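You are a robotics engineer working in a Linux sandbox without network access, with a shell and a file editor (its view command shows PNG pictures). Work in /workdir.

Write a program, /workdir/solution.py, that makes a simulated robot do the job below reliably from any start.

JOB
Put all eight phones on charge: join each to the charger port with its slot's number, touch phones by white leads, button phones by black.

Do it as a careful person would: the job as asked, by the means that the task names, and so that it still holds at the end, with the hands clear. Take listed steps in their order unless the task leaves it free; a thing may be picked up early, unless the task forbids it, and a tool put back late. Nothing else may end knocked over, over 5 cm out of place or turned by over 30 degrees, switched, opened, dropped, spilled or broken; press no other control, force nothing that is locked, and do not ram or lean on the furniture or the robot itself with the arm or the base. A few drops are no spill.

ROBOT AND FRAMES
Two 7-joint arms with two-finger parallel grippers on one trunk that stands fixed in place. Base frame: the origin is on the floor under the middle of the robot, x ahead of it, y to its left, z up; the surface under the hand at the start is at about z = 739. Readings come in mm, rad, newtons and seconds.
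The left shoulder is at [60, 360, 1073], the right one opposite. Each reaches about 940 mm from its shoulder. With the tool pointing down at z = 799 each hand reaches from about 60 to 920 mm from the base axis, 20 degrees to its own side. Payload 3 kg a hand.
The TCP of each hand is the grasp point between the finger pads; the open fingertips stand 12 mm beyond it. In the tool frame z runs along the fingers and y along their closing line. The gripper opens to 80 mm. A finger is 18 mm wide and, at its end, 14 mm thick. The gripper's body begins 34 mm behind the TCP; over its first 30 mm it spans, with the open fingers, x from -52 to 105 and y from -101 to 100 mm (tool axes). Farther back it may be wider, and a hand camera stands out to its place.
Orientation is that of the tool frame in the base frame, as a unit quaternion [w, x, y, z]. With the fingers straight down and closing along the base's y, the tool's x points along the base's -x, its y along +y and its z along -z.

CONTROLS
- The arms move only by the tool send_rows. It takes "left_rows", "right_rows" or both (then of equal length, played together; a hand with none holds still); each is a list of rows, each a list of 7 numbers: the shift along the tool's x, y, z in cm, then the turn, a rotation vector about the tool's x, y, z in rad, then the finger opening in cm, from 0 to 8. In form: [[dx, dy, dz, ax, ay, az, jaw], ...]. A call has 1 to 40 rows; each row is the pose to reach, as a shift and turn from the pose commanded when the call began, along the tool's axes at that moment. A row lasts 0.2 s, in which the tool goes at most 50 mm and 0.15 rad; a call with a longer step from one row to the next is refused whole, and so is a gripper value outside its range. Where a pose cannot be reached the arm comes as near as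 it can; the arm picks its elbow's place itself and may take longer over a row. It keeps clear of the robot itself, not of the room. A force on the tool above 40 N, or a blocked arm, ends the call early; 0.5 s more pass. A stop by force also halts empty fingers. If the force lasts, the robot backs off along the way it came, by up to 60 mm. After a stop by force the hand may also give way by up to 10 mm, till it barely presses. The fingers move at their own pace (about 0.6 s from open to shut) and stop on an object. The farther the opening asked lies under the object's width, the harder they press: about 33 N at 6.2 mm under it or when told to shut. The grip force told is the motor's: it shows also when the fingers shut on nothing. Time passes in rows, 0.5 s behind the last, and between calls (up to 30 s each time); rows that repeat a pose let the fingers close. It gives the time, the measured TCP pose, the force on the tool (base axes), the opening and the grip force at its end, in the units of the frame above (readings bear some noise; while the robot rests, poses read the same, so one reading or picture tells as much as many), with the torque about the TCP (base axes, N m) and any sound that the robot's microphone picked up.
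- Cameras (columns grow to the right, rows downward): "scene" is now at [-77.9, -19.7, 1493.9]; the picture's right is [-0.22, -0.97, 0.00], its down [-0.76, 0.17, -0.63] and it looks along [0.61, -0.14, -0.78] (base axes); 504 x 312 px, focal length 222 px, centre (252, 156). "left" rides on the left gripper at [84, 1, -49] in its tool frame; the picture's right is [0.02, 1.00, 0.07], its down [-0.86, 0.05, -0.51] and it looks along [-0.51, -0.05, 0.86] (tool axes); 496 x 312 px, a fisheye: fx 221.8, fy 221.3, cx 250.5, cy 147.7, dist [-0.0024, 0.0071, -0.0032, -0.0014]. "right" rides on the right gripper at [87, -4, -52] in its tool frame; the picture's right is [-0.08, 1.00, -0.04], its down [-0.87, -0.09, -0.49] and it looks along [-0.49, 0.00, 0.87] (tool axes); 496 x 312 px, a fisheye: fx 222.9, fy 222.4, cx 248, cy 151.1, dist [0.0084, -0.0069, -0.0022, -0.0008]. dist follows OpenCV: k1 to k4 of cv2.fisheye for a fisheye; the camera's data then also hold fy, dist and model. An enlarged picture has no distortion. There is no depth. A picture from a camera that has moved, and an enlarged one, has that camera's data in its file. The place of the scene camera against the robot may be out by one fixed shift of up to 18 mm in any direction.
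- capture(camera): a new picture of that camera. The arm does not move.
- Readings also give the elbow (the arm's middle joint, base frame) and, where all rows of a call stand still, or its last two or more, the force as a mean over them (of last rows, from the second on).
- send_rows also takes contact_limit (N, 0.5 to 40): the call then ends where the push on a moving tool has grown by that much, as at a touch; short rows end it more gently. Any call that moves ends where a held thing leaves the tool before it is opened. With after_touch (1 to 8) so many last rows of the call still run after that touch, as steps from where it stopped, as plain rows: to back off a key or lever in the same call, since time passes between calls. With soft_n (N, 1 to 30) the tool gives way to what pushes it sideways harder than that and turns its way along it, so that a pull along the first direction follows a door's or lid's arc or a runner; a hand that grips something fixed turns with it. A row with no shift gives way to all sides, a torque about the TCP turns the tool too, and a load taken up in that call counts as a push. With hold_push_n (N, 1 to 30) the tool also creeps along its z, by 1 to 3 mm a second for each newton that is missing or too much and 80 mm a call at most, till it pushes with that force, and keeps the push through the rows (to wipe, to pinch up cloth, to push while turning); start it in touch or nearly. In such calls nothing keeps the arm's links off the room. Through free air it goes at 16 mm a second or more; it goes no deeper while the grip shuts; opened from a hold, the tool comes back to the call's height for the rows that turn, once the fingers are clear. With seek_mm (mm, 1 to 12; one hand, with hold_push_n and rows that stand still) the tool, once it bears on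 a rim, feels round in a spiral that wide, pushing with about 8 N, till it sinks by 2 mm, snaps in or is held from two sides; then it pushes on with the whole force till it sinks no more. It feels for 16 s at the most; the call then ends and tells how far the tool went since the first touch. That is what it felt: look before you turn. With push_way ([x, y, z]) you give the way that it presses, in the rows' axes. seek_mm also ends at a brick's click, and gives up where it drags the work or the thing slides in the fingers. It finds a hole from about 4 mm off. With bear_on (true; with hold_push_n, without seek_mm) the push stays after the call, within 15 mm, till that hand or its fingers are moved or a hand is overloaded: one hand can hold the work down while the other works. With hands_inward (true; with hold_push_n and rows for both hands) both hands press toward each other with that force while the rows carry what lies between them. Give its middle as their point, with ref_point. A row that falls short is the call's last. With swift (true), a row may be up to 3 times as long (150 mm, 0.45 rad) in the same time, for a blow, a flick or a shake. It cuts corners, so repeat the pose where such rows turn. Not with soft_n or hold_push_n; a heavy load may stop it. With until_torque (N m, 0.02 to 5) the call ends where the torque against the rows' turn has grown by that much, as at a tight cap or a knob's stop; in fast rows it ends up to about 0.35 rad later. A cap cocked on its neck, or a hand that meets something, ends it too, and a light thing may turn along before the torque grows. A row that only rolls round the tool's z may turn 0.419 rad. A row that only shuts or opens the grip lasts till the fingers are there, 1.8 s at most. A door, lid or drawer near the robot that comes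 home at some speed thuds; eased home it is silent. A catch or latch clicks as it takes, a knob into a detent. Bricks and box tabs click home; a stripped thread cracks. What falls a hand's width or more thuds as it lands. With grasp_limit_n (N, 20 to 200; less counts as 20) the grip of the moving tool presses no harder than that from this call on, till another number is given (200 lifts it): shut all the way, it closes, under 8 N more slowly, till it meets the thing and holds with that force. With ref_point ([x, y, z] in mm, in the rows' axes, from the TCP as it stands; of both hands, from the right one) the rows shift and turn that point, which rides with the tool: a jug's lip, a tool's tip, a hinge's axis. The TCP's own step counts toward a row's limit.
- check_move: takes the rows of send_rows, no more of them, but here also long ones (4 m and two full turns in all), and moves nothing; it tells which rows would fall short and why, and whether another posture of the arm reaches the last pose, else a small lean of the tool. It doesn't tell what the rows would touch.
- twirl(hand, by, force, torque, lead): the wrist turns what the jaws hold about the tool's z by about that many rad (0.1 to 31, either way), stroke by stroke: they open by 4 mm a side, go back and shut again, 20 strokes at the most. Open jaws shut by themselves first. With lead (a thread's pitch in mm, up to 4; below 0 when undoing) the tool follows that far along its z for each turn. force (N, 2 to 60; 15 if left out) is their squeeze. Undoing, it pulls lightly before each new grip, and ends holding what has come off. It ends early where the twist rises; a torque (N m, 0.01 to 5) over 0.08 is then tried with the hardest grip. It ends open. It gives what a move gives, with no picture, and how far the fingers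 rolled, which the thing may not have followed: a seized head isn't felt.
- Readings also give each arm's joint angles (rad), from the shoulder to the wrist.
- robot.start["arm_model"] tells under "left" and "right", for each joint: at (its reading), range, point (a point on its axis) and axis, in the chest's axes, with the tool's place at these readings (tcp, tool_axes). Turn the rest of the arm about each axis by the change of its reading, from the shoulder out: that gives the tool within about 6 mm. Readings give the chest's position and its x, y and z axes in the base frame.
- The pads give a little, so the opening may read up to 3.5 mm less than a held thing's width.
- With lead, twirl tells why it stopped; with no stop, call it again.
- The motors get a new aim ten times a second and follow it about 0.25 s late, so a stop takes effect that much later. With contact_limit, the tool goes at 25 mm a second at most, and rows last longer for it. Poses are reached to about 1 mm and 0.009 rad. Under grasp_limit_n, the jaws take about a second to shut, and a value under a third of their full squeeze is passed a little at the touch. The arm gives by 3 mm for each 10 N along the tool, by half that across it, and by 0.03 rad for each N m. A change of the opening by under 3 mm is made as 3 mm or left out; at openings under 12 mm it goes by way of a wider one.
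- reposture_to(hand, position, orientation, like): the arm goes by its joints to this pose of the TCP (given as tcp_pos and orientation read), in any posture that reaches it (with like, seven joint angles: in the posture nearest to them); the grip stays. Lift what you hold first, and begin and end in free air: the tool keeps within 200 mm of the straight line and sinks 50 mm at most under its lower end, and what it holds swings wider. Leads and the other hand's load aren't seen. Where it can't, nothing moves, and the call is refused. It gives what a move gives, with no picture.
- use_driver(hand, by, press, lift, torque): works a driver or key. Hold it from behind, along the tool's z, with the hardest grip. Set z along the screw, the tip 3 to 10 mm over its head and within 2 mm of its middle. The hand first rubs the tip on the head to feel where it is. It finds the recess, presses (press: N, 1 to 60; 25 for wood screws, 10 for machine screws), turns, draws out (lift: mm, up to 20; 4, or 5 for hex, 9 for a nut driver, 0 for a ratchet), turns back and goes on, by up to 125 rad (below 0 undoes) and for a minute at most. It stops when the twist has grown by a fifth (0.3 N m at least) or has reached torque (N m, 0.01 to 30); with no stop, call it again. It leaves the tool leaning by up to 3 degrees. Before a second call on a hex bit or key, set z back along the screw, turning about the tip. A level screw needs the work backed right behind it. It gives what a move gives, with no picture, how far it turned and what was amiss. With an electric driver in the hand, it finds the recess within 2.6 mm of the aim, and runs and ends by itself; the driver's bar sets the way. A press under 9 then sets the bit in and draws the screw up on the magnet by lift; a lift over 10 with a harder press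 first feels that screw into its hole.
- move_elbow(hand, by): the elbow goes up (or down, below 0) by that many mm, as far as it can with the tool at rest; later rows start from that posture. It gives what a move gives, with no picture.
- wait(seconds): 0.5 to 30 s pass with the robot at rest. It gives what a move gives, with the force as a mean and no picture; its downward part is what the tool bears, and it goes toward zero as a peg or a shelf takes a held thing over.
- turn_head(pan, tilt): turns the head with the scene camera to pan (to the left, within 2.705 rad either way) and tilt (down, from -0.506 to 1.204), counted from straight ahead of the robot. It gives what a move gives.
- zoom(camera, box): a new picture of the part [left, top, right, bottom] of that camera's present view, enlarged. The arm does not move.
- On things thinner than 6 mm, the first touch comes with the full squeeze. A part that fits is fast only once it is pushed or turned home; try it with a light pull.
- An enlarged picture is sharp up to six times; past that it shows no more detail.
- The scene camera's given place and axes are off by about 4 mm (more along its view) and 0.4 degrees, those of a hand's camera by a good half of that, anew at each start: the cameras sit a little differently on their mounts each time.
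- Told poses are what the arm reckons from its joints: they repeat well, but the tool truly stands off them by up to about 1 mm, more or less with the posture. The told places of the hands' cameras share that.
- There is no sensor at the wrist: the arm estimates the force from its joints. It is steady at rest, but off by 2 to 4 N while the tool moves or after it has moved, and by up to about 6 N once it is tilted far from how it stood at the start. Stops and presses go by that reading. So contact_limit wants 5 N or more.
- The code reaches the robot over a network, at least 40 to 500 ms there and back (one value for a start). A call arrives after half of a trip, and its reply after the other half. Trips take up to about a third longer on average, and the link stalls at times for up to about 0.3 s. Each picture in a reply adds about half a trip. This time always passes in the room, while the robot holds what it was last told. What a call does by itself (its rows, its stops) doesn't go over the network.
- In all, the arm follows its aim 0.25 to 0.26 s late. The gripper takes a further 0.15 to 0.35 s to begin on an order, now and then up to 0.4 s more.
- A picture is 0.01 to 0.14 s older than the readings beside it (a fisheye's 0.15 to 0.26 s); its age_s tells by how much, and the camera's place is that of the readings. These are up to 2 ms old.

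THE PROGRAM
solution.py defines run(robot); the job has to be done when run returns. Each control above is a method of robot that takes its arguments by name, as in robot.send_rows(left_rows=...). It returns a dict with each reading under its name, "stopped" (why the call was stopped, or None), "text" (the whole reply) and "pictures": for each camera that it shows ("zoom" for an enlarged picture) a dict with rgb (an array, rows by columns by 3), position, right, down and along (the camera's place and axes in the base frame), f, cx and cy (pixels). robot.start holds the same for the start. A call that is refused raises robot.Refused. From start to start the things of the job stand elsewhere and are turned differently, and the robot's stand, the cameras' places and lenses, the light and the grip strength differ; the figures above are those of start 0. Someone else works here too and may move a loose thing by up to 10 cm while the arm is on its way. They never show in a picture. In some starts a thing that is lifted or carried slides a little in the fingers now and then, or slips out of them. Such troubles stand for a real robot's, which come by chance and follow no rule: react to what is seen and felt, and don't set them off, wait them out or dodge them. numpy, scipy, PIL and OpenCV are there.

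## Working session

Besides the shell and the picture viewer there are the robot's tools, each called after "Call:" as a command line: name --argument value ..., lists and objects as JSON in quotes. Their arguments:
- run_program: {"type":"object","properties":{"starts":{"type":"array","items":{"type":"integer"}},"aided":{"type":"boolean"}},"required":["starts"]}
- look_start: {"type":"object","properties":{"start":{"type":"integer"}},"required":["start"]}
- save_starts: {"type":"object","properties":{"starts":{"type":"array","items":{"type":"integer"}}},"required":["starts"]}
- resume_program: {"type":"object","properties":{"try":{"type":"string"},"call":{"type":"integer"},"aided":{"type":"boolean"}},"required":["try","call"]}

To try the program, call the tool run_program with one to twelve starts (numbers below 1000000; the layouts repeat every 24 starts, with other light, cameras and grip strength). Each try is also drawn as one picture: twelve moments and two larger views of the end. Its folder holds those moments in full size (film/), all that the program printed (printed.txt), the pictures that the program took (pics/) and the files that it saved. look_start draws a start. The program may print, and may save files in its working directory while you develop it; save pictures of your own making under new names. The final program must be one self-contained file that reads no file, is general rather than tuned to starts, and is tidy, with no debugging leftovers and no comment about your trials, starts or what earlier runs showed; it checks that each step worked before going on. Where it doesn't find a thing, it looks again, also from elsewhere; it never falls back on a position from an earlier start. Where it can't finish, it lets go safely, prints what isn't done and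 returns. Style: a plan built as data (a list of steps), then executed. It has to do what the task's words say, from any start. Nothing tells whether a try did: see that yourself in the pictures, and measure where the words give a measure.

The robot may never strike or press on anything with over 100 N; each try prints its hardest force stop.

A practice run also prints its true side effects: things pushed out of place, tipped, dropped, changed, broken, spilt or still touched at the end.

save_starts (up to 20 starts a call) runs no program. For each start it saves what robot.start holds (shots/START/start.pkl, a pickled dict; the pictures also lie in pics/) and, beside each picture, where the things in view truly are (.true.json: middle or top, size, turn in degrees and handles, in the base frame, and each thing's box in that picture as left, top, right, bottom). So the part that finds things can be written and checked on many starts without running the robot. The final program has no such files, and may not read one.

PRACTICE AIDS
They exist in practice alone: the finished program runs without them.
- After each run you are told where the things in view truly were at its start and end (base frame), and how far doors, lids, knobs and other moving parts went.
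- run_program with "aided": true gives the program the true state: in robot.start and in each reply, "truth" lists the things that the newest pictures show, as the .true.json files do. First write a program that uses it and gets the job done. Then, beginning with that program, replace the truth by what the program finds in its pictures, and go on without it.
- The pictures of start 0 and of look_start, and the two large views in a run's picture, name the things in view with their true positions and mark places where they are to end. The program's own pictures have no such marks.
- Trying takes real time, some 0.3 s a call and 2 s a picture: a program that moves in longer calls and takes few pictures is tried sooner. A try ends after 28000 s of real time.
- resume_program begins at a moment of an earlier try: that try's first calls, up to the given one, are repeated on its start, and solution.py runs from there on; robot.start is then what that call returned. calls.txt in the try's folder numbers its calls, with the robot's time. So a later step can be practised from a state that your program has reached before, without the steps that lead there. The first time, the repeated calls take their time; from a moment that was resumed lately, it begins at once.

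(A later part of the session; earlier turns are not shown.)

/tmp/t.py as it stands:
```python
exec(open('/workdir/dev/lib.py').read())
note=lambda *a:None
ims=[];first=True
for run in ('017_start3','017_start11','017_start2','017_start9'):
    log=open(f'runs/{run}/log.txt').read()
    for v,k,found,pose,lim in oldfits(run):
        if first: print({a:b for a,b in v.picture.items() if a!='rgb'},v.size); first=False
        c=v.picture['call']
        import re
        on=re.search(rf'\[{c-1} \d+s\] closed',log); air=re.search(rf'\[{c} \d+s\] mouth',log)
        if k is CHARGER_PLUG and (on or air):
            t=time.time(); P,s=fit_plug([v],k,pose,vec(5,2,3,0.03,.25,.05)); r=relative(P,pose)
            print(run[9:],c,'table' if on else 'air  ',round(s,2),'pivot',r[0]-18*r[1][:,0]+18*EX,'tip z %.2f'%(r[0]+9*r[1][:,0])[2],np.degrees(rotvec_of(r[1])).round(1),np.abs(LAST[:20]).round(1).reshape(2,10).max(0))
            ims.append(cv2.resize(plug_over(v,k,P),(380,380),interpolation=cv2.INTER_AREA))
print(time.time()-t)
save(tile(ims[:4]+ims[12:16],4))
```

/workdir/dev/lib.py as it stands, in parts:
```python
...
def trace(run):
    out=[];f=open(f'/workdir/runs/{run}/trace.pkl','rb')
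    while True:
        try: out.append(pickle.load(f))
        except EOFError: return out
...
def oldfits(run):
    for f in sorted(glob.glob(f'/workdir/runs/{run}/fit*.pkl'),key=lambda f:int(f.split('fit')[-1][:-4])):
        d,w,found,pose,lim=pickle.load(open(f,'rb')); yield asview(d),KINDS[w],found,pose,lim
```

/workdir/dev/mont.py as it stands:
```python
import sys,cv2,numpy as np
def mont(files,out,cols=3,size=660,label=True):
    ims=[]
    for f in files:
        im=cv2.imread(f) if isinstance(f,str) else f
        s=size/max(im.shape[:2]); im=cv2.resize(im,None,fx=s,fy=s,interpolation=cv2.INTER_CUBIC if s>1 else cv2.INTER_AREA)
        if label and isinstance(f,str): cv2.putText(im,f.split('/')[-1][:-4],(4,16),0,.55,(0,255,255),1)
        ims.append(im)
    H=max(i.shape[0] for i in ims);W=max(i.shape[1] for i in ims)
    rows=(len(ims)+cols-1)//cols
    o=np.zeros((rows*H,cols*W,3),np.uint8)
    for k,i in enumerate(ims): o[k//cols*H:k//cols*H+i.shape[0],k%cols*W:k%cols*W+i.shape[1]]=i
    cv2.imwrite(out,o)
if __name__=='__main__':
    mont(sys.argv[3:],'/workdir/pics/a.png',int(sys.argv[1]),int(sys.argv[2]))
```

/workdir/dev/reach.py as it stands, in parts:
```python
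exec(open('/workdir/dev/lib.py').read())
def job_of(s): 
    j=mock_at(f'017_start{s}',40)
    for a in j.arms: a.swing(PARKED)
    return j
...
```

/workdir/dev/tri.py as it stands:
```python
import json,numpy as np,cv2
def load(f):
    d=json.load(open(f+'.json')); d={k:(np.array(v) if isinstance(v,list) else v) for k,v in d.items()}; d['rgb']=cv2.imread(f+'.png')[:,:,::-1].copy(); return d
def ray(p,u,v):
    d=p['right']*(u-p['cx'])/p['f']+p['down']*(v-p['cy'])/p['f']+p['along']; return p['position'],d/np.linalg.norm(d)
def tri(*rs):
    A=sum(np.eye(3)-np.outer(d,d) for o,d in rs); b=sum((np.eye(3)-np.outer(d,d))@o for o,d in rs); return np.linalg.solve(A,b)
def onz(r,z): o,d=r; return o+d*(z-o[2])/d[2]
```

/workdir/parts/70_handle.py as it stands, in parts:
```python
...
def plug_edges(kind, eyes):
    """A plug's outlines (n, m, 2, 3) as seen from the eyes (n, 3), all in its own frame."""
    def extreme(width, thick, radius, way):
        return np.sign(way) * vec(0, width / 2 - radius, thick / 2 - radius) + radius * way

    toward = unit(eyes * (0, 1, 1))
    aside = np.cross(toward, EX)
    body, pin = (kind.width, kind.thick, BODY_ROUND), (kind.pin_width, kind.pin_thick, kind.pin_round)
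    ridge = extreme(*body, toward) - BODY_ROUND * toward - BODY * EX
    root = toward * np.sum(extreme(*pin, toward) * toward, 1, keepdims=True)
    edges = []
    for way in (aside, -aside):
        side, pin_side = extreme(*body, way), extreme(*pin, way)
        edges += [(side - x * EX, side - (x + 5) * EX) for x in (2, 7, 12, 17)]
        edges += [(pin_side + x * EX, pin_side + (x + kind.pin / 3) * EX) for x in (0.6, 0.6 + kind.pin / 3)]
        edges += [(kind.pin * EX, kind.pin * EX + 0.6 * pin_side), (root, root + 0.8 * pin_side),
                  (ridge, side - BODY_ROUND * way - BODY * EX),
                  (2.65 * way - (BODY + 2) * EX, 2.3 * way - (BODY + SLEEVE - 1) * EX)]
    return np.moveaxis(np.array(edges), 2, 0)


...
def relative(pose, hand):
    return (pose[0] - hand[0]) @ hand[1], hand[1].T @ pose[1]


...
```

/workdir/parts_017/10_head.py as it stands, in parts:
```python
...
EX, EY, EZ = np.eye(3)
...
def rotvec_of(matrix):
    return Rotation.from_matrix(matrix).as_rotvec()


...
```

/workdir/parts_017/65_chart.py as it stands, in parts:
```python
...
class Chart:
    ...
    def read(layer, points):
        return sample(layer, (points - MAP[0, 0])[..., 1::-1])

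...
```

View /workdir/pics/a.png

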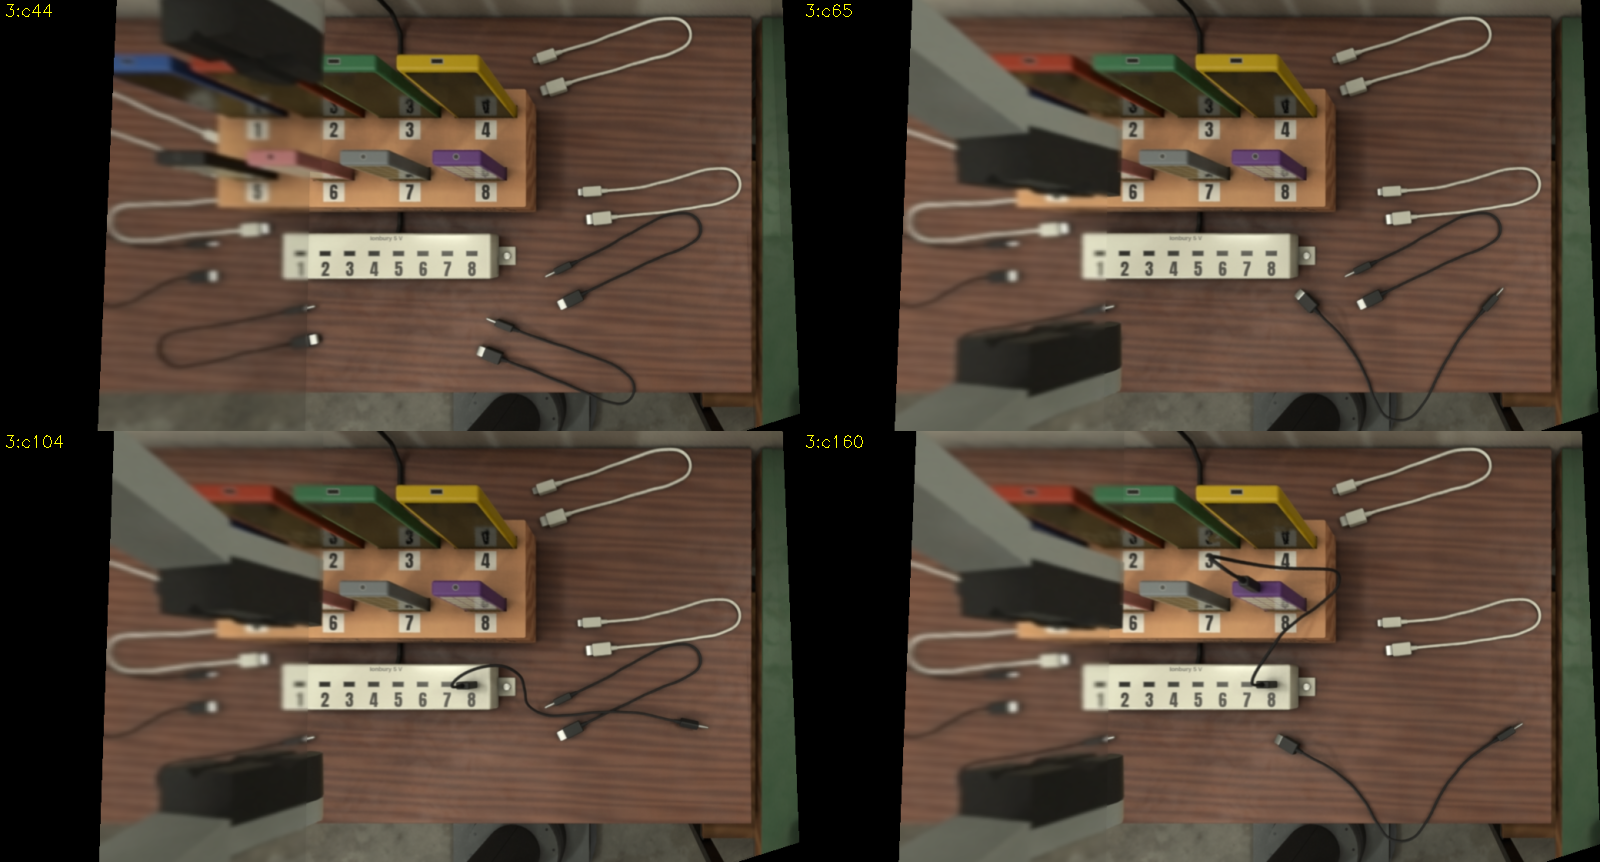

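View /workdir/runs/017_start11/film.png

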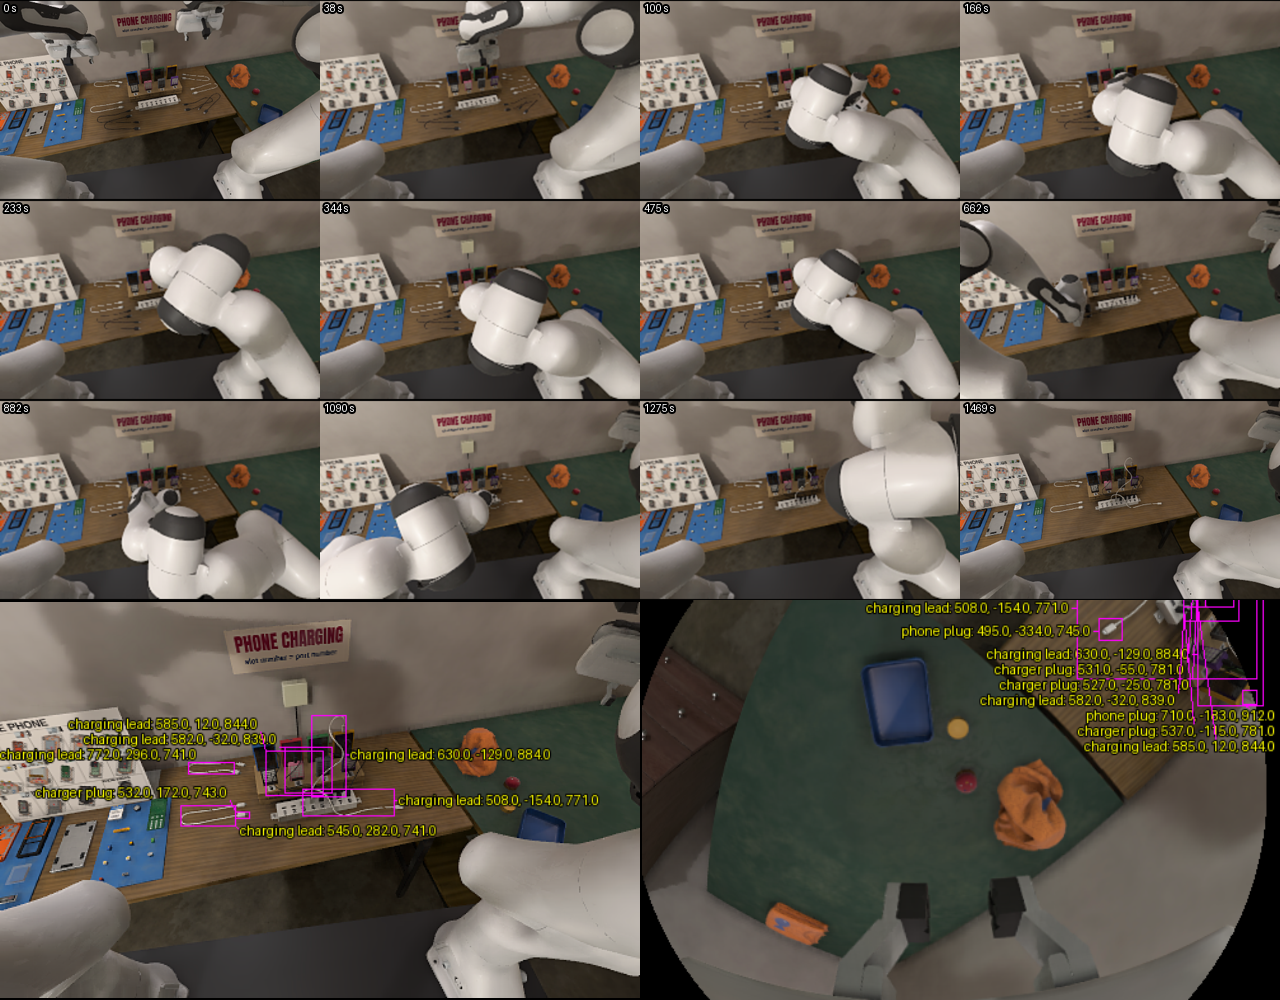

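```bash
cd /workdir && python - <<'E'
s=open('parts/70_handle.py').read()
s=s.replace("""        edges += [(kind.pin * EX, kind.pin * EX + 0.6 * pin_side), (root""","""        edges += [(kind.pin * EX + 0 * pin_side, kind.pin * EX + 0.6 * pin_side), (root""")
open('parts/70_handle.py','w').write(s)
E
python /tmp/t.py
```

```text
{'position': array([ 399.5, -106.1,  833.6]), 'right': array([ 0.93, -0.38,  0.04]), 'down': array([-0.31, -0.71,  0.63]), 'along': array([-0.21, -0.59, -0.78]), 'f': 877.9, 'cx': 290.6, 'cy': 175.4, 'age_s': 0.25, 'call': 49} [496. 496.]
3 77 table 0.57 pivot [ 0.22 -0.46  1.43] tip z 0.29 [-3.4  2.4 -0.7] [1.  2.  0.4 0.1 0.4 0.4 1.5 1.2 0.1 1.4]
3 82 air   0.56 pivot [-0.05  0.3   1.43] tip z 0.54 [-3.6  1.9 -0.8] [0.7 1.2 1.5 0.9 0.1 0.2 1.5 0.8 0.2 3.3]
3 172 table 0.46 pivot [ 0.82 -0.82 -4.18] tip z -4.04 [-2.6 -0.3  0.6] [0.5 3.  2.  0.3 2.3 3.7 0.7 0.1 0.2 1.1]
3 177 air   0.58 pivot [ 0.1  -0.31  1.04] tip z -0.06 [-3.6  2.3 -0.6] [0.6 1.3 0.6 3.  0.2 0.1 1.4 1.  0.2 3.7]
11 76 table 0.55 pivot [0.73 0.37 1.02] tip z -0.84 [ 1.8  3.9 -1.5] [0.7 2.4 1.1 1.  0.5 0.1 1.5 1.4 0.1 1.5]
11 81 air   0.59 pivot [1.82 0.46 0.38] tip z -1.60 [ 2.   4.2 -1.5] [1.2 0.2 0.4 1.8 0.3 0.2 0.6 1.6 0.4 3.3]
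11 207 table 0.55 pivot [-0.11  0.03  1.19] tip z -0.68 [ 1.2  4.  -1.5] [1.4 2.7 0.3 1.8 1.4 1.  1.5 1.3 0.1 0.6]
11 212 air   0.52 pivot [ 0.95 -0.37  0.65] tip z -0.75 [ 2.1  2.9 -2. ] [0.8 0.3 0.1 1.2 0.2 0.1 1.2 0.7 0.9 2.9]
11 340 table 0.53 pivot [ 0.76 -0.15 -1.11] tip z -1.55 [4.1 0.9 0.4] [0.9 2.5 0.2 2.1 0.4 0.2 1.  0.5 0.1 0.8]
11 345 air   0.56 pivot [1.36 0.27 1.43] tip z 1.01 [-0.4  0.9  0.8] [1.3 3.  1.9 2.3 0.2 0.  2.5 0.7 0.1 1.5]
11 503 table 0.54 pivot [ 1.14 -0.11  0.86] tip z -0.30 [2.2 2.5 0.8] [0.7 2.7 0.6 2.5 0.3 0.1 1.4 1.2 0.1 1.1]
11 508 air   0.57 pivot [1.88 0.56 0.41] tip z 1.99 [-0.9 -3.3  0.8] [0.8 3.2 1.9 0.9 0.2 0.3 1.8 0.3 0.1 3.8]
11 625 table 0.5 pivot [0.61 0.11 1.82] tip z -0.01 [ 3.4  3.8 -1.8] [0.7 2.9 4.  1.5 0.2 0.1 1.1 0.8 0.1 4.3]
11 630 air   0.47 pivot [ 1.06 -0.35 -2.04] tip z -2.53 [ 5.6  0.9 -2.3] [1.2 2.2 0.9 0.2 0.3 0.1 1.  0.1 0.2 0.1]
11 756 table 0.47 pivot [0.85 0.15 2.56] tip z -0.45 [1.4 6.4 0. ] [1.8 2.6 3.8 0.2 0.2 0.1 1.9 0.6 0.2 1.1]
11 761 air   0.49 pivot [1.15 0.18 2.69] tip z -0.12 [ 0.3  6.  -1.9] [2.2 0.3 0.4 0.2 0.4 0.2 2.9 1.3 0.6 2.6]
2 78 table 0.56 pivot [0.59 0.65 0.97] tip z -0.36 [ 2.7  2.8 -0.7] [1.3 2.1 1.1 1.5 0.3 0.1 1.3 0.7 0.  1. ]
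2 83 air   0.48 pivot [0.48 1.09 0.68] tip z -1.00 [ 2.5  3.5 -1.1] [0.6 1.3 0.4 0.4 0.2 0.1 3.1 0.4 0.9 2.4]
2 276 table 0.49 pivot [ 0.48 -0.73 -5.33] tip z -4.49 [-0.2 -1.8  0.6] [0.9 0.5 0.5 2.4 4.3 4.5 0.1 1.  0.4 0.2]
2 281 air   0.48 pivot [ 0.29 -0.64  2.35] tip z -1.12 [-2.7  7.4  0.5] [0.1 1.3 0.9 3.1 0.1 0.2 1.6 1.2 0.8 2. ]
2 383 table 0.47 pivot [-0.12 -0.36 -2.4 ] tip z -0.82 [ 0.4 -3.4  1. ] [0.8 2.2 0.6 0.2 3.3 2.3 0.3 0.2 0.3 0.3]
2 388 air   0.46 pivot [ 0.51 -0.11  5.1 ] tip z -1.52 [-1.1 14.2  0. ] [0.  1.  1.5 2.4 0.4 0.8 0.1 2.3 0.2 3.1]
9 78 table 0.56 pivot [ 0.44 -0.2   0.76] tip z -0.73 [-2.3  3.1  0.5] [1.1 1.8 0.9 2.1 0.8 0.7 0.9 0.9 0.  0.7]
9 83 air   0.58 pivot [ 0.37 -0.52  0.45] tip z -0.18 [-1.9  1.4 -0.1] [0.7 1.2 0.6 2.9 0.1 0.1 0.  0.2 1.2 3.2]
9 171 table 0.56 pivot [ 0.18 -0.27  0.99] tip z -0.30 [-3.2  2.8 -0.4] [1.2 2.8 0.6 0.8 0.5 0.3 1.2 0.6 0.1 1.8]
9 176 air   0.51 pivot [-0.33 -0.14  0.25] tip z -0.63 [-1.8  1.9 -0.9] [0.5 1.3 2.3 1.3 0.3 0.1 3.6 0.3 0.9 3.6]
0.12845396995544434
```

View /workdir/pics/a.png

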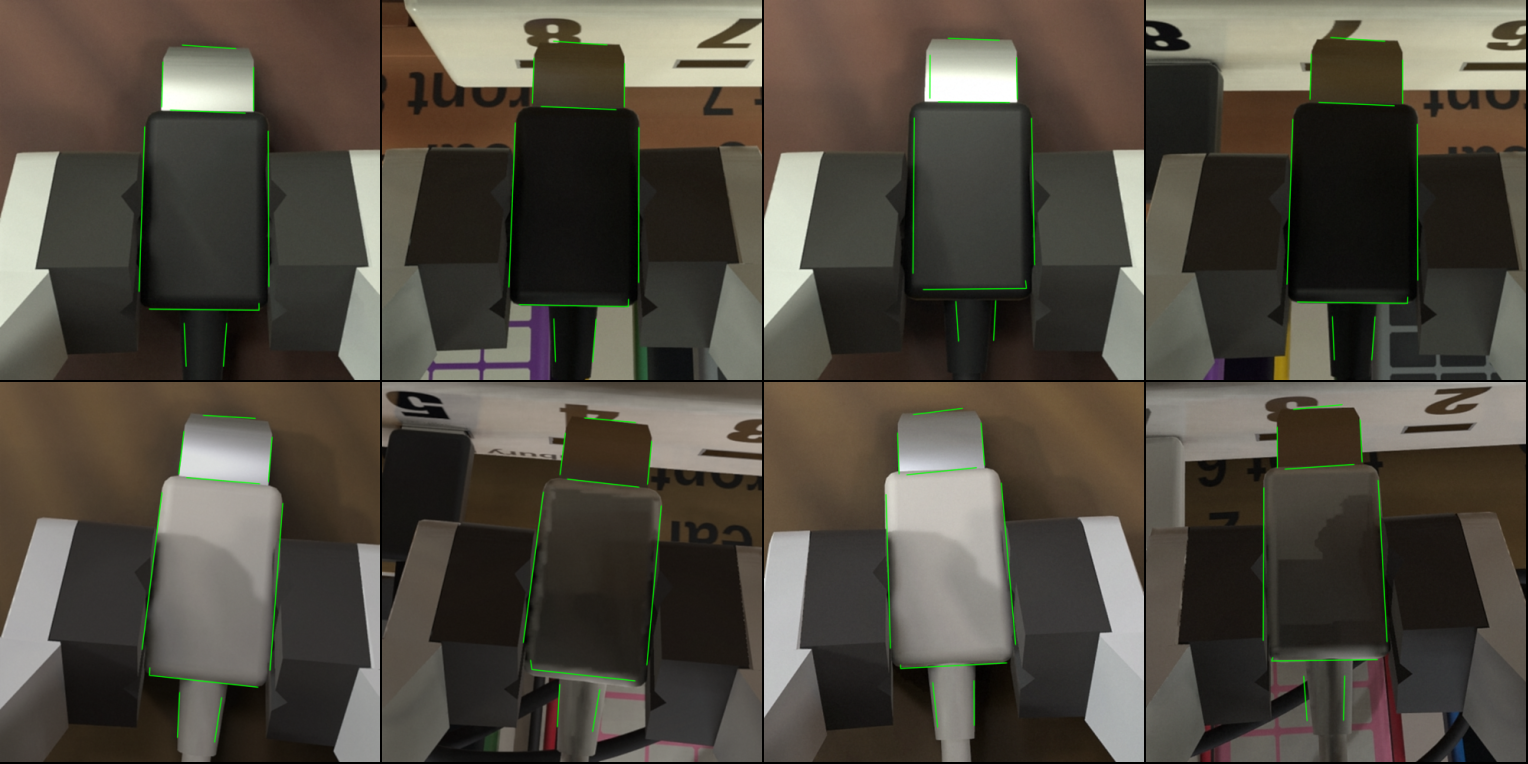

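```bash
cd /workdir && grep -hE "probe|push|SEATED|no snap|PRESS" runs/017_start11/log.txt | cut -c1-110 | sed -n '1,200p' | awk '{$1="";$2="";print}' | tail -75; grep -hE "probe|push|SEATED|no snap|PRESS" runs/017_start3/log.txt | awk '{$1="";$2="";print}'
```

```text
  push [-1.15 1.62 1.1 ] 153.84 [2.51 1.95 3.9 ] 8.80
  push [-0.92 1.9 2.1 ] 152.34 [1.98 2.61 6.5 ] 8.80
  push [-0.75 1.68 3.6 ] 151.34 [ 2.09 3.71 10.2 ] 8.80
  push [-0.81 1.99 3.4 ] 148.64 [ 1.26 4.39 11.1 ] 8.80
  push [-0.89 1.29 4.5 ] 147.24 [ 2.23 5.1 10.8 ] 8.80
  SEATED 9.50 (0, 0) 14.00 10.30
  probe (0, 0) 3.22 [ 1.31 2.98 10.5 ]
  push [-0.66 0.42 4.88] 55.04 [ 1.37 3.58 13.5 ] 15.40
  push [-0.37 0.29 6.48] 54.14 [ 1.34 4.19 18.4 ] 15.40
  push [-0.39 0.09 8.48] 53.64 [ 1.3 4.79 23.1 ] 15.40
  push [-0.21 -0.03 9.28] 51.94 [ 2.56 4.36 25.5 ] 15.40
  push [-0.41 -0.01 11.18] 51.34 [ 1.53 5.07 31.9 ] 15.40
  no snap, sunk 6.74
  PRESS HOME [ 0.68 -44.11 56.51]
  push [0.25 0.36 0.55] 71.54 [1.84 1.32 3.4 ] 6.60
  push [ 0.11 -0.03 2.95] 71.44 [ 1.66 1.44 10. ] 6.60
  push [ 0.1 -0.13 3.85] 69.84 [ 2.02 2. 13.5 ] 6.60
  probe (0, 0) 6.48 [-0.67 0.27 3.4 ]
  push [ 0.45 -1.21 0.22] 151.18 [-0.62 -0.13 5. ] 8.80
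  push [ 0.55 -1.22 2.22] 150.68 [-1.51 0.87 8.8 ] 8.80
  push [ 0.64 -1.23 4.72] 150.68 [-2.18 2.15 15.7 ] 8.80
  push [ 0.84 -1.25 6.72] 150.18 [-0.15 1.42 19.7 ] 8.80
  push [ 0.47 -1.01 4.92] 145.88 [-0.51 1.77 15. ] 8.80
  SEATED 9.50 (0, 0) 13.58 17.60
  probe (0, 0) 3.33 [-2.21 4.85 9.3 ]
  push [-1.23 0.5 4.47] 54.64 [-1.86 5.32 12.6 ] 15.40
  push [-0.96 0.27 6.37] 54.04 [-3.46 5.48 18.5 ] 15.40
  push [-1.07 0.18 8.07] 53.24 [ 0.46 6.39 22.4 ] 15.40
  push [-0.88 0.06 9.27] 51.94 [-0.12 5.64 25.2 ] 15.70
  push [-0.87 0.16 11.17] 51.34 [-0.01 6.74 30.1 ] 15.00
  no snap, sunk 6.24
  PRESS HOME [ 1.11 -14.9 56.76]
  push [-0.96 -0.32 0.5 ] 71.74 [-0.01 2.82 2.6 ] 6.60
  push [-1.13 -0.1 2.8 ] 71.54 [-0.36 3.35 9.2 ] 6.60
  push [-1.11 0.1 3.5 ] 69.74 [0.23 3.19 9.8 ] 6.60
  probe (0, 0) 4.87 [-0.68 -1.64 1.3 ]
  push [-0.33 -0.38 1.13] 151.48 [-0.85 -2.22 1.5 ] 8.80
  push [-0.12 -0.3 2.43] 150.28 [-0.79 -1.72 4.4 ] 8.80
  push [ 0.21 -0.04 4.13] 149.48 [-0.69 -1.74 6.1 ] 8.80
  push [ 0.19 -0.24 5.43] 148.28 [-0.31 -1.88 8.5 ] 8.80
  push [ 0.1 -0.12 4.73] 145.08 [-0.87 -1.51 9.6 ] 8.80
  SEATED 9.50 (0, 0) 13.77 12.30
  probe (0, 0) 2.86 [-2.92 3.64 4.2 ]
  push [-0.58 0.68 4.44] 53.98 [-3.44 3.49 8. ] 15.40
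  push [-0.59 0.58 5.94] 52.98 [-3.6 4.82 13.7 ] 15.40
  push [-0.59 0.58 8.34] 52.88 [-4.38 5.91 17.2 ] 15.40
  push [-0.4 0.56 10.54] 52.58 [-4.84 9.08 23.1 ] 15.40
  push [ 0.12 0.71 10.64] 50.18 [-3.54 9.04 24.4 ] 15.40
  no snap, sunk 7.55
  PRESS HOME [ 0.33 14.65 55.49]
  push [-0.76 0.17 0.81] 70.78 [-0.5 1.87 -0.9 ] 6.60
  push [-0.6 -0.25 3.01] 70.48 [-0.9 1.91 5.6 ] 6.60
  push [ 0.2 -0.23 5.31] 70.28 [-0.55 2.37 9.7 ] 6.60
  push [ 0.69 -0.39 5.71] 68.18 [-0.29 3.75 11.9 ] 6.60
  probe (0, 0) 0.94 [-0.15 1.42 10. ]
  no snap, sunk 0.12
  probe (1.5, 0) 1.02 [-0.91 2.91 9.2 ]
  no snap, sunk 2.29
  probe (-1.5, 0) 2.49 [1.14 1.29 5.7 ]
  push [ 0.87 -0.59 5.81] 182.44 [ 1.33 1.17 10.9 ] 11.50
  push [ 1.04 -0.91 6.51] 180.64 [ 1.5 0.85 11.2 ] 11.50
  push [ 1.06 -0.71 6.51] 178.14 [ 1.31 0.97 10.9 ] 11.50
  SEATED 12 (-1.5, 0) 6.99 12.80
  probe (0, 0) 2.50 [-2.43 0.85 9.3 ]
  push [-1.98 0.81 6. ] 55.34 [-3.52 -0.04 14.6 ] 15.40
  push [-2.08 0.82 8.4 ] 55.24 [-4.42 -0.95 21.7 ] 15.40
  push [-2.17 0.93 10.8 ] 55.14 [-5.3 -1.67 26.6 ] 15.40
  push [-1.54 1.27 11.2 ] 53.04 [-3. -1.8 27.7] 15.40
  no snap, sunk 4.61
  probe (1.5, 0) 2.71 [-0.75 1.48 8.2 ]
  push [-1.61 1.04 4.89] 54.14 [-1.24 1.64 11.7 ] 15.00
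  push [-1.63 0.84 6.69] 53.44 [-0.72 0.78 16.2 ] 15.40
  push [-1.63 0.84 8.69] 52.94 [-0.66 -0.54 21.9 ] 15.40
  push [-0.4 1.11 7.79] 49.54 [ 1.44 1.26 17.7 ] 15.40
  SEATED 16 (1.5, 0) 8.21 18.00
  probe (0, 0) 1.52 [-1.17 2.63 8.6 ]
  push [0.54 0.31 6.18] 53.59 [-0.59 1.36 12.4 ] 15.50
  push [0.54 0.31 8.28] 53.19 [-1.59 2.8 16. ] 15.50
  push [0.75 0.22 9.98] 52.39 [-2.44 3.55 19.6 ] 15.50
  push [1.34 0.36 9.08] 48.99 [-1.02 3.34 19. ] 15.50
  push [ 1.34 0.36 11.28] 48.69 [-1.64 3.7 23.1 ] 15.50
  SEATED 16 (0, 0) 7.22 24.60
  probe (0, 0) 4.28 [-0.93 0.44 3.6 ]
  push [ 0.13 -0.3 2.42] 154.04 [-0.33 0.38 5. ] 9.00
  push [ 0.21 -0.09 2.82] 151.94 [-1.09 -0.17 6.9 ] 9.00
  push [ 0.42 -0.18 4.52] 151.14 [-0.82 0.25 9. ] 9.00
  push [-0.07 -0.41 5.72] 149.84 [ 0.23 1.02 12.3 ] 9.00
  push [ 0.73 -0.36 6.52] 148.14 [-0.55 0.76 14.7 ] 9.00
  push [ 0.23 -0.39 6.52] 145.64 [-0.24 2.09 13.9 ] 9.00
  SEATED 9.50 (0, 0) 14.48 15.10
  probe (0, 0) 2.90 [-0.58 1.26 4.7 ]
  push [-0.35 0.05 5.5 ] 54.09 [-1.5 3.01 10.7 ] 15.50
  push [-0.23 -0.15 6.9 ] 52.99 [-1.39 2.92 13.9 ] 15.50
  push [-0.14 -0.04 8.8 ] 52.39 [-2.58 4.24 17.7 ] 15.50
  push [ 0.46 -0. 9.3 ] 50.39 [-2.64 5.14 21.1 ] 15.50
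  push [0.74 0.22 9. ] 47.59 [-1.43 6.52 19.9 ] 15.50
  push [ 0.75 0.12 11.4 ] 47.49 [-1.89 5.99 24.5 ] 15.50
  push [ 1.24 0.25 12.5 ] 46.09 [-1.55 6.81 27.6 ] 15.50
  SEATED 16 (0, 0) 11.00 29.20
```

```bash
cd /workdir && for s in 0 1 2 3 4 5 6 8 9 10 11; do echo -n "$s: "; grep -h " touch " runs/017_start$s/log.txt | awk '{printf "%.1f ", $4}'; echo; done; python - <<'E'
exec(open('/workdir/dev/lib.py').read())
import re,collections
c=collections.Counter()
for s in range(12):
    for n,name,k,r in trace(f'017_start{s}'):
        for m in re.findall(r'heard[^\n]*',r.get('text','')): c[name,re.sub(r'[\d.]+','#',m)[:110]]+=1
        if s==11 and 'snap' in r.get('text','') and n<130: print(r['text'][:900]); print(list(r))
for k,v in c.most_common(): print(v,k)
E
grep -h "takeable" runs/017_start*/log.txt | grep -v " 16 " | awk '{$1="";$2="";$3="";print}' | head -60 | paste - - 
```

```text
0: -0.2 0.1 -0.4 0.1 0.3 -0.1 -0.1 
1: -0.4 -0.4 -0.3 -0.1 0.0 
2: -2.2 -0.2 -2.0 4.7 -0.0 1.3 1.1 1.3 -2.3 -1.5 -2.0 -1.6 
3: 0.3 -1.4 0.0 0.4 -1.6 0.2 0.2 0.2 0.3 
4: 0.2 0.3 8.7 0.3 
5: -0.1 -0.2 1.0 1.3 1.1 1.1 
6: -0.1 -0.1 0.3 
8: 0.2 0.1 -0.3 0.7 0.2 0.6 -0.2 
9: 1.4 0.1 0.9 1.4 -0.1 1.2 1.1 1.0 1.2 
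10: -0.1 0.0 -0.1 -0.3 16.2 8.9 
11: -0.3 -0.4 -0.3 -0.1 -0.2 -0.7 -0.1 -1.1 0.0 -0.6 3.8 4.0 4.3 -1.0 0.2 -0.7 -0.6 0.2 -0.8 -1.0 -1.0 -0.4 -0.7 -0.7 -0.4 -0.3 -0.4 -0.5 
clock: 184.7
left_tcp_pos: [363.9, 643.4, 1179.1]
left_orientation: [-0.003, -0.366, 0.931, -0.002]
left_contact_force: [0.8, -0.8, 0.6]
left_ft_torque: [0.13, 0.25, 0.16]
left_grip_width: 80.1
left_finger_force: 0.2
left_joint angles: [-0.747, -0.452, -0.002, 2.251, 0.0, 1.347, -0.002]
left_elbow: [13.1, 317.2, 1393.0]
right_tcp_pos: [545.0, -173.9, 809.0]
right_orientation: [0.341, -0.049, 0.939, 0.018]
right_contact_force: [1.8, 2.5, 11.4]
right_ft_torque: [-0.18, -0.02, -0.28]
right_grip_width: 6.6
right_finger_force: 0.1
right_joint angles: [1.667, 0.956, -1.023, 2.306, 2.48, 0.339, -1.468]
right_elbow: [102.9, -71.9, 1220.0]
right joints allow a turn about the tool's z of: [4.189, -2.793]
chest position: [-0.1, 0.2, 1072.9]
chest axes: [[1.0, 0.0, 0.0002], [0.0, 1.0, -0.0001], [-0.0002, 0.0001, 1.0]]
head pan, tilt: [-0.133, 0.873]
heard: snap
['stopped', 'text', 'clock', 'left_tcp_pos', 'left_orientation', 'left_contact_force', 'left_ft_torque', 'left_grip_width', 'left_finger_force', 'left_joint angles', 'left_elbow', 'right_tcp_pos', 'right_orientation', 'right_contact_force', 'right_ft_torque', 'right_grip_width', 'right_finger_force', 'right_joint angles', 'right_elbow', "right joints allow a turn about the tool's z of", 'chest position', 'chest axes', 'head pan, tilt', 'heard']
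25 ('send_rows', 'heard: snap')
1 ('send_rows', 'heard: pop')
   9.50 [-63.8 190.41 4.75] 112.00 litter 0	   9.50 [-122.21 200.74 4.75] 124.00 litter 4
   9.50 [-84.79 168.26 4.75] 154.00 litter 2	   9.50 [-128.97 194.87 4.75] 102.00 litter 0
   9.50 [ -46.08 -398.82 4.75] -100.00 litter 0	   9.50 [ -35.9 -365.64 4.75] -104.00 litter 0
   9.50 [-68.28 275.6 4.75] 98.00 litter 59	   9.50 [-76.36 259.93 4.75] 96.00 litter 0
   9.50 [-76.93 259.99 4.75] 98.00 litter 2	   9.50 [-77.79 260. 4.75] 98.00 litter 0
   9.50 [-23.59 299.92 4.75] 94.00 litter 0	   9.50 [-24.42 299.99 4.75] 92.00 litter 0
   12 [ -51.08 -278.82 4. ] -100.00 litter 0	   12 [ -30.33 -251.87 4. ] -94.00 litter 0
   12 [ -62.17 -273.96 4. ] -100.00 litter 0	   12 [ -64.29 -272.76 4. ] -102.00 litter 1
   12 [ -64.68 -272.05 4. ] -100.00 litter 0	   12 [ -67.08 -270.82 4. ] -100.00 litter 3
   9.50 [ -89.73 -395.13 4.75] -108.00 litter 103	   9.50 [-116.35 -388.95 4.75] -100.00 litter 0
   9.50 [-119.63 -387.46 4.75] -104.00 litter 24	   9.50 [ -78.25 -371. 4.75] -90.00 litter 71
   9.50 [ -79.86 -341.62 4.75] -80.00 litter 23	   9.50 [ -79.83 -340.66 4.75] -80.00 litter 61
   9.50 [ -53.49 -387.74 4.75] -102.00 litter 0	   9.50 [ -47. -366.67 4.75] -100.00 litter 0
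   9.50 [ -48.08 -366.82 4.75] -100.00 litter 0	   9.50 [ -48.67 -366.88 4.75] -98.00 litter 0
   9.50 [ -49.82 -366.69 4.75] -100.00 litter 0	   9.50 [-35.77 241.97 4.75] 94.00 litter 119
   9.50 [-114. 202.39 4.75] 120.00 litter 0	   9.50 [-45.66 210.92 4.75] 94.00 litter 0
   9.50 [-45.59 210.92 4.75] 94.00 litter 0	   9.50 [-46.42 210.99 4.75] 92.00 litter 0
   9.50 [-46.42 210.99 4.75] 92.00 litter 0	   9.50 [ -72.33 -365.28 4.75] 152.00 litter 99
   9.50 [ -44.98 -379.73 4.75] -28.00 litter 84	   9.50 [-101.37 135.4 4.75] -62.00 litter 0
   9.50 [ -52.3 -396.29 4.75] -106.00 litter 0	   9.50 [ -42.41 -351.78 4.75] -98.00 litter 7
   9.50 [ -41.67 -351.88 4.75] -98.00 litter 2	   9.50 [ -42.67 -352.88 4.75] -98.00 litter 2
   9.50 [ -43.67 -352.88 4.75] -98.00 litter 0	
```

```bash
cd /workdir && python - <<'E'
exec(open('/workdir/dev/lib.py').read())
d=[]
for s in range(12):
    for v,k,found,pose,lim in oldfits(f'017_start{s}'):
        if lim[1]==6: r=relative(found,pose); d.append([k.width,*r[0][:2],np.degrees(rotvec_of(r[1])[2])])
d=np.array(d)
for w in (16,12.5,9.5):
    e=np.abs(d[d[:,0]==w][:,1:]); print(w,len(e),np.median(e,0),np.percentile(e,90,axis=0),e.max(0))
print([r['heard'] for n,name,k,r in trace('017_start3') if 'heard' in r][:3])
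E
grep -h "closed" runs/017_start*/log.txt | awk '{printf "%s:%s ", $4,$5}' | fold -w 200
```

```text
16 52 [1.02 0.81 2.22] [2.15 2.4  7.87] [2.66 2.78 8.59]
12.5 6 [0.72 1.88 1.29] [1.18 2.44 1.54] [1.5  2.51 1.57]
9.5 33 [0.87 0.69 1.73] [2.64 2.13 3.45] [6.   4.16 7.28]
['snap', 'snap', 'snap']
16.00:15.20 3.20:1.80 16:15.40 9.50:8.80 9.50:8.80 9.50:8.80 9.50:8.80 16.00:15.10 16:15.30 3.20:1.60 3.20:15.10 3.20:15.10 16.00:15.00 16:15.20 16.00:15.20 16:15.20 16.00:0.00 16.00:0.00 16.00:15.00 
16:15.40 9.50:8.80 16.00:15.00 16.00:15.00 16:15.40 9.50:8.80 16.00:15.00 16:15.40 3.20:2.40 9.50:11.50 9.50:11.20 9.50:8.80 16.00:15.00 16:15.40 9.50:11.90 9.50:8.80 16.00:15.00 16:15.40 12:11.90 16.
00:15.00 16.00:15.00 16:15.40 12.00:11.90 12:13.60 12:13.60 12:13.60 12:13.60 16.00:15.20 16:15.50 3.20:2.60 9.50:11.60 3.20:2.60 9.50:8.20 9.50:8.20 9.50:8.20 16:15.50 16.00:15.20 16:15.50 16.00:15.2
0 16:15.50 16.00:15.20 16:15.50 9.50:9.00 16.00:15.20 16:15.50 9.50:12.10 9.50:11.80 9.50:11.80 9.50:11.80 16.00:15.20 16:15.20 9.50:8.20 9.50:8.90 16.00:15.00 16:15.40 9.50:11.90 9.50:11.50 9.50:11.5
0 9.50:11.90 16.00:15.00 16.00:15.00 3.20:0.60 16.00:15.10 16.00:15.10 16:15.50 3.20:1.80 9.50:8.60 16.00:15.10 16:15.50 16.00:15.10 16:15.40 9.50:8.90 16.00:15.10 16:15.40 9.50:12.20 9.50:12.20 9.50:
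12.20 9.50:12.20 
```

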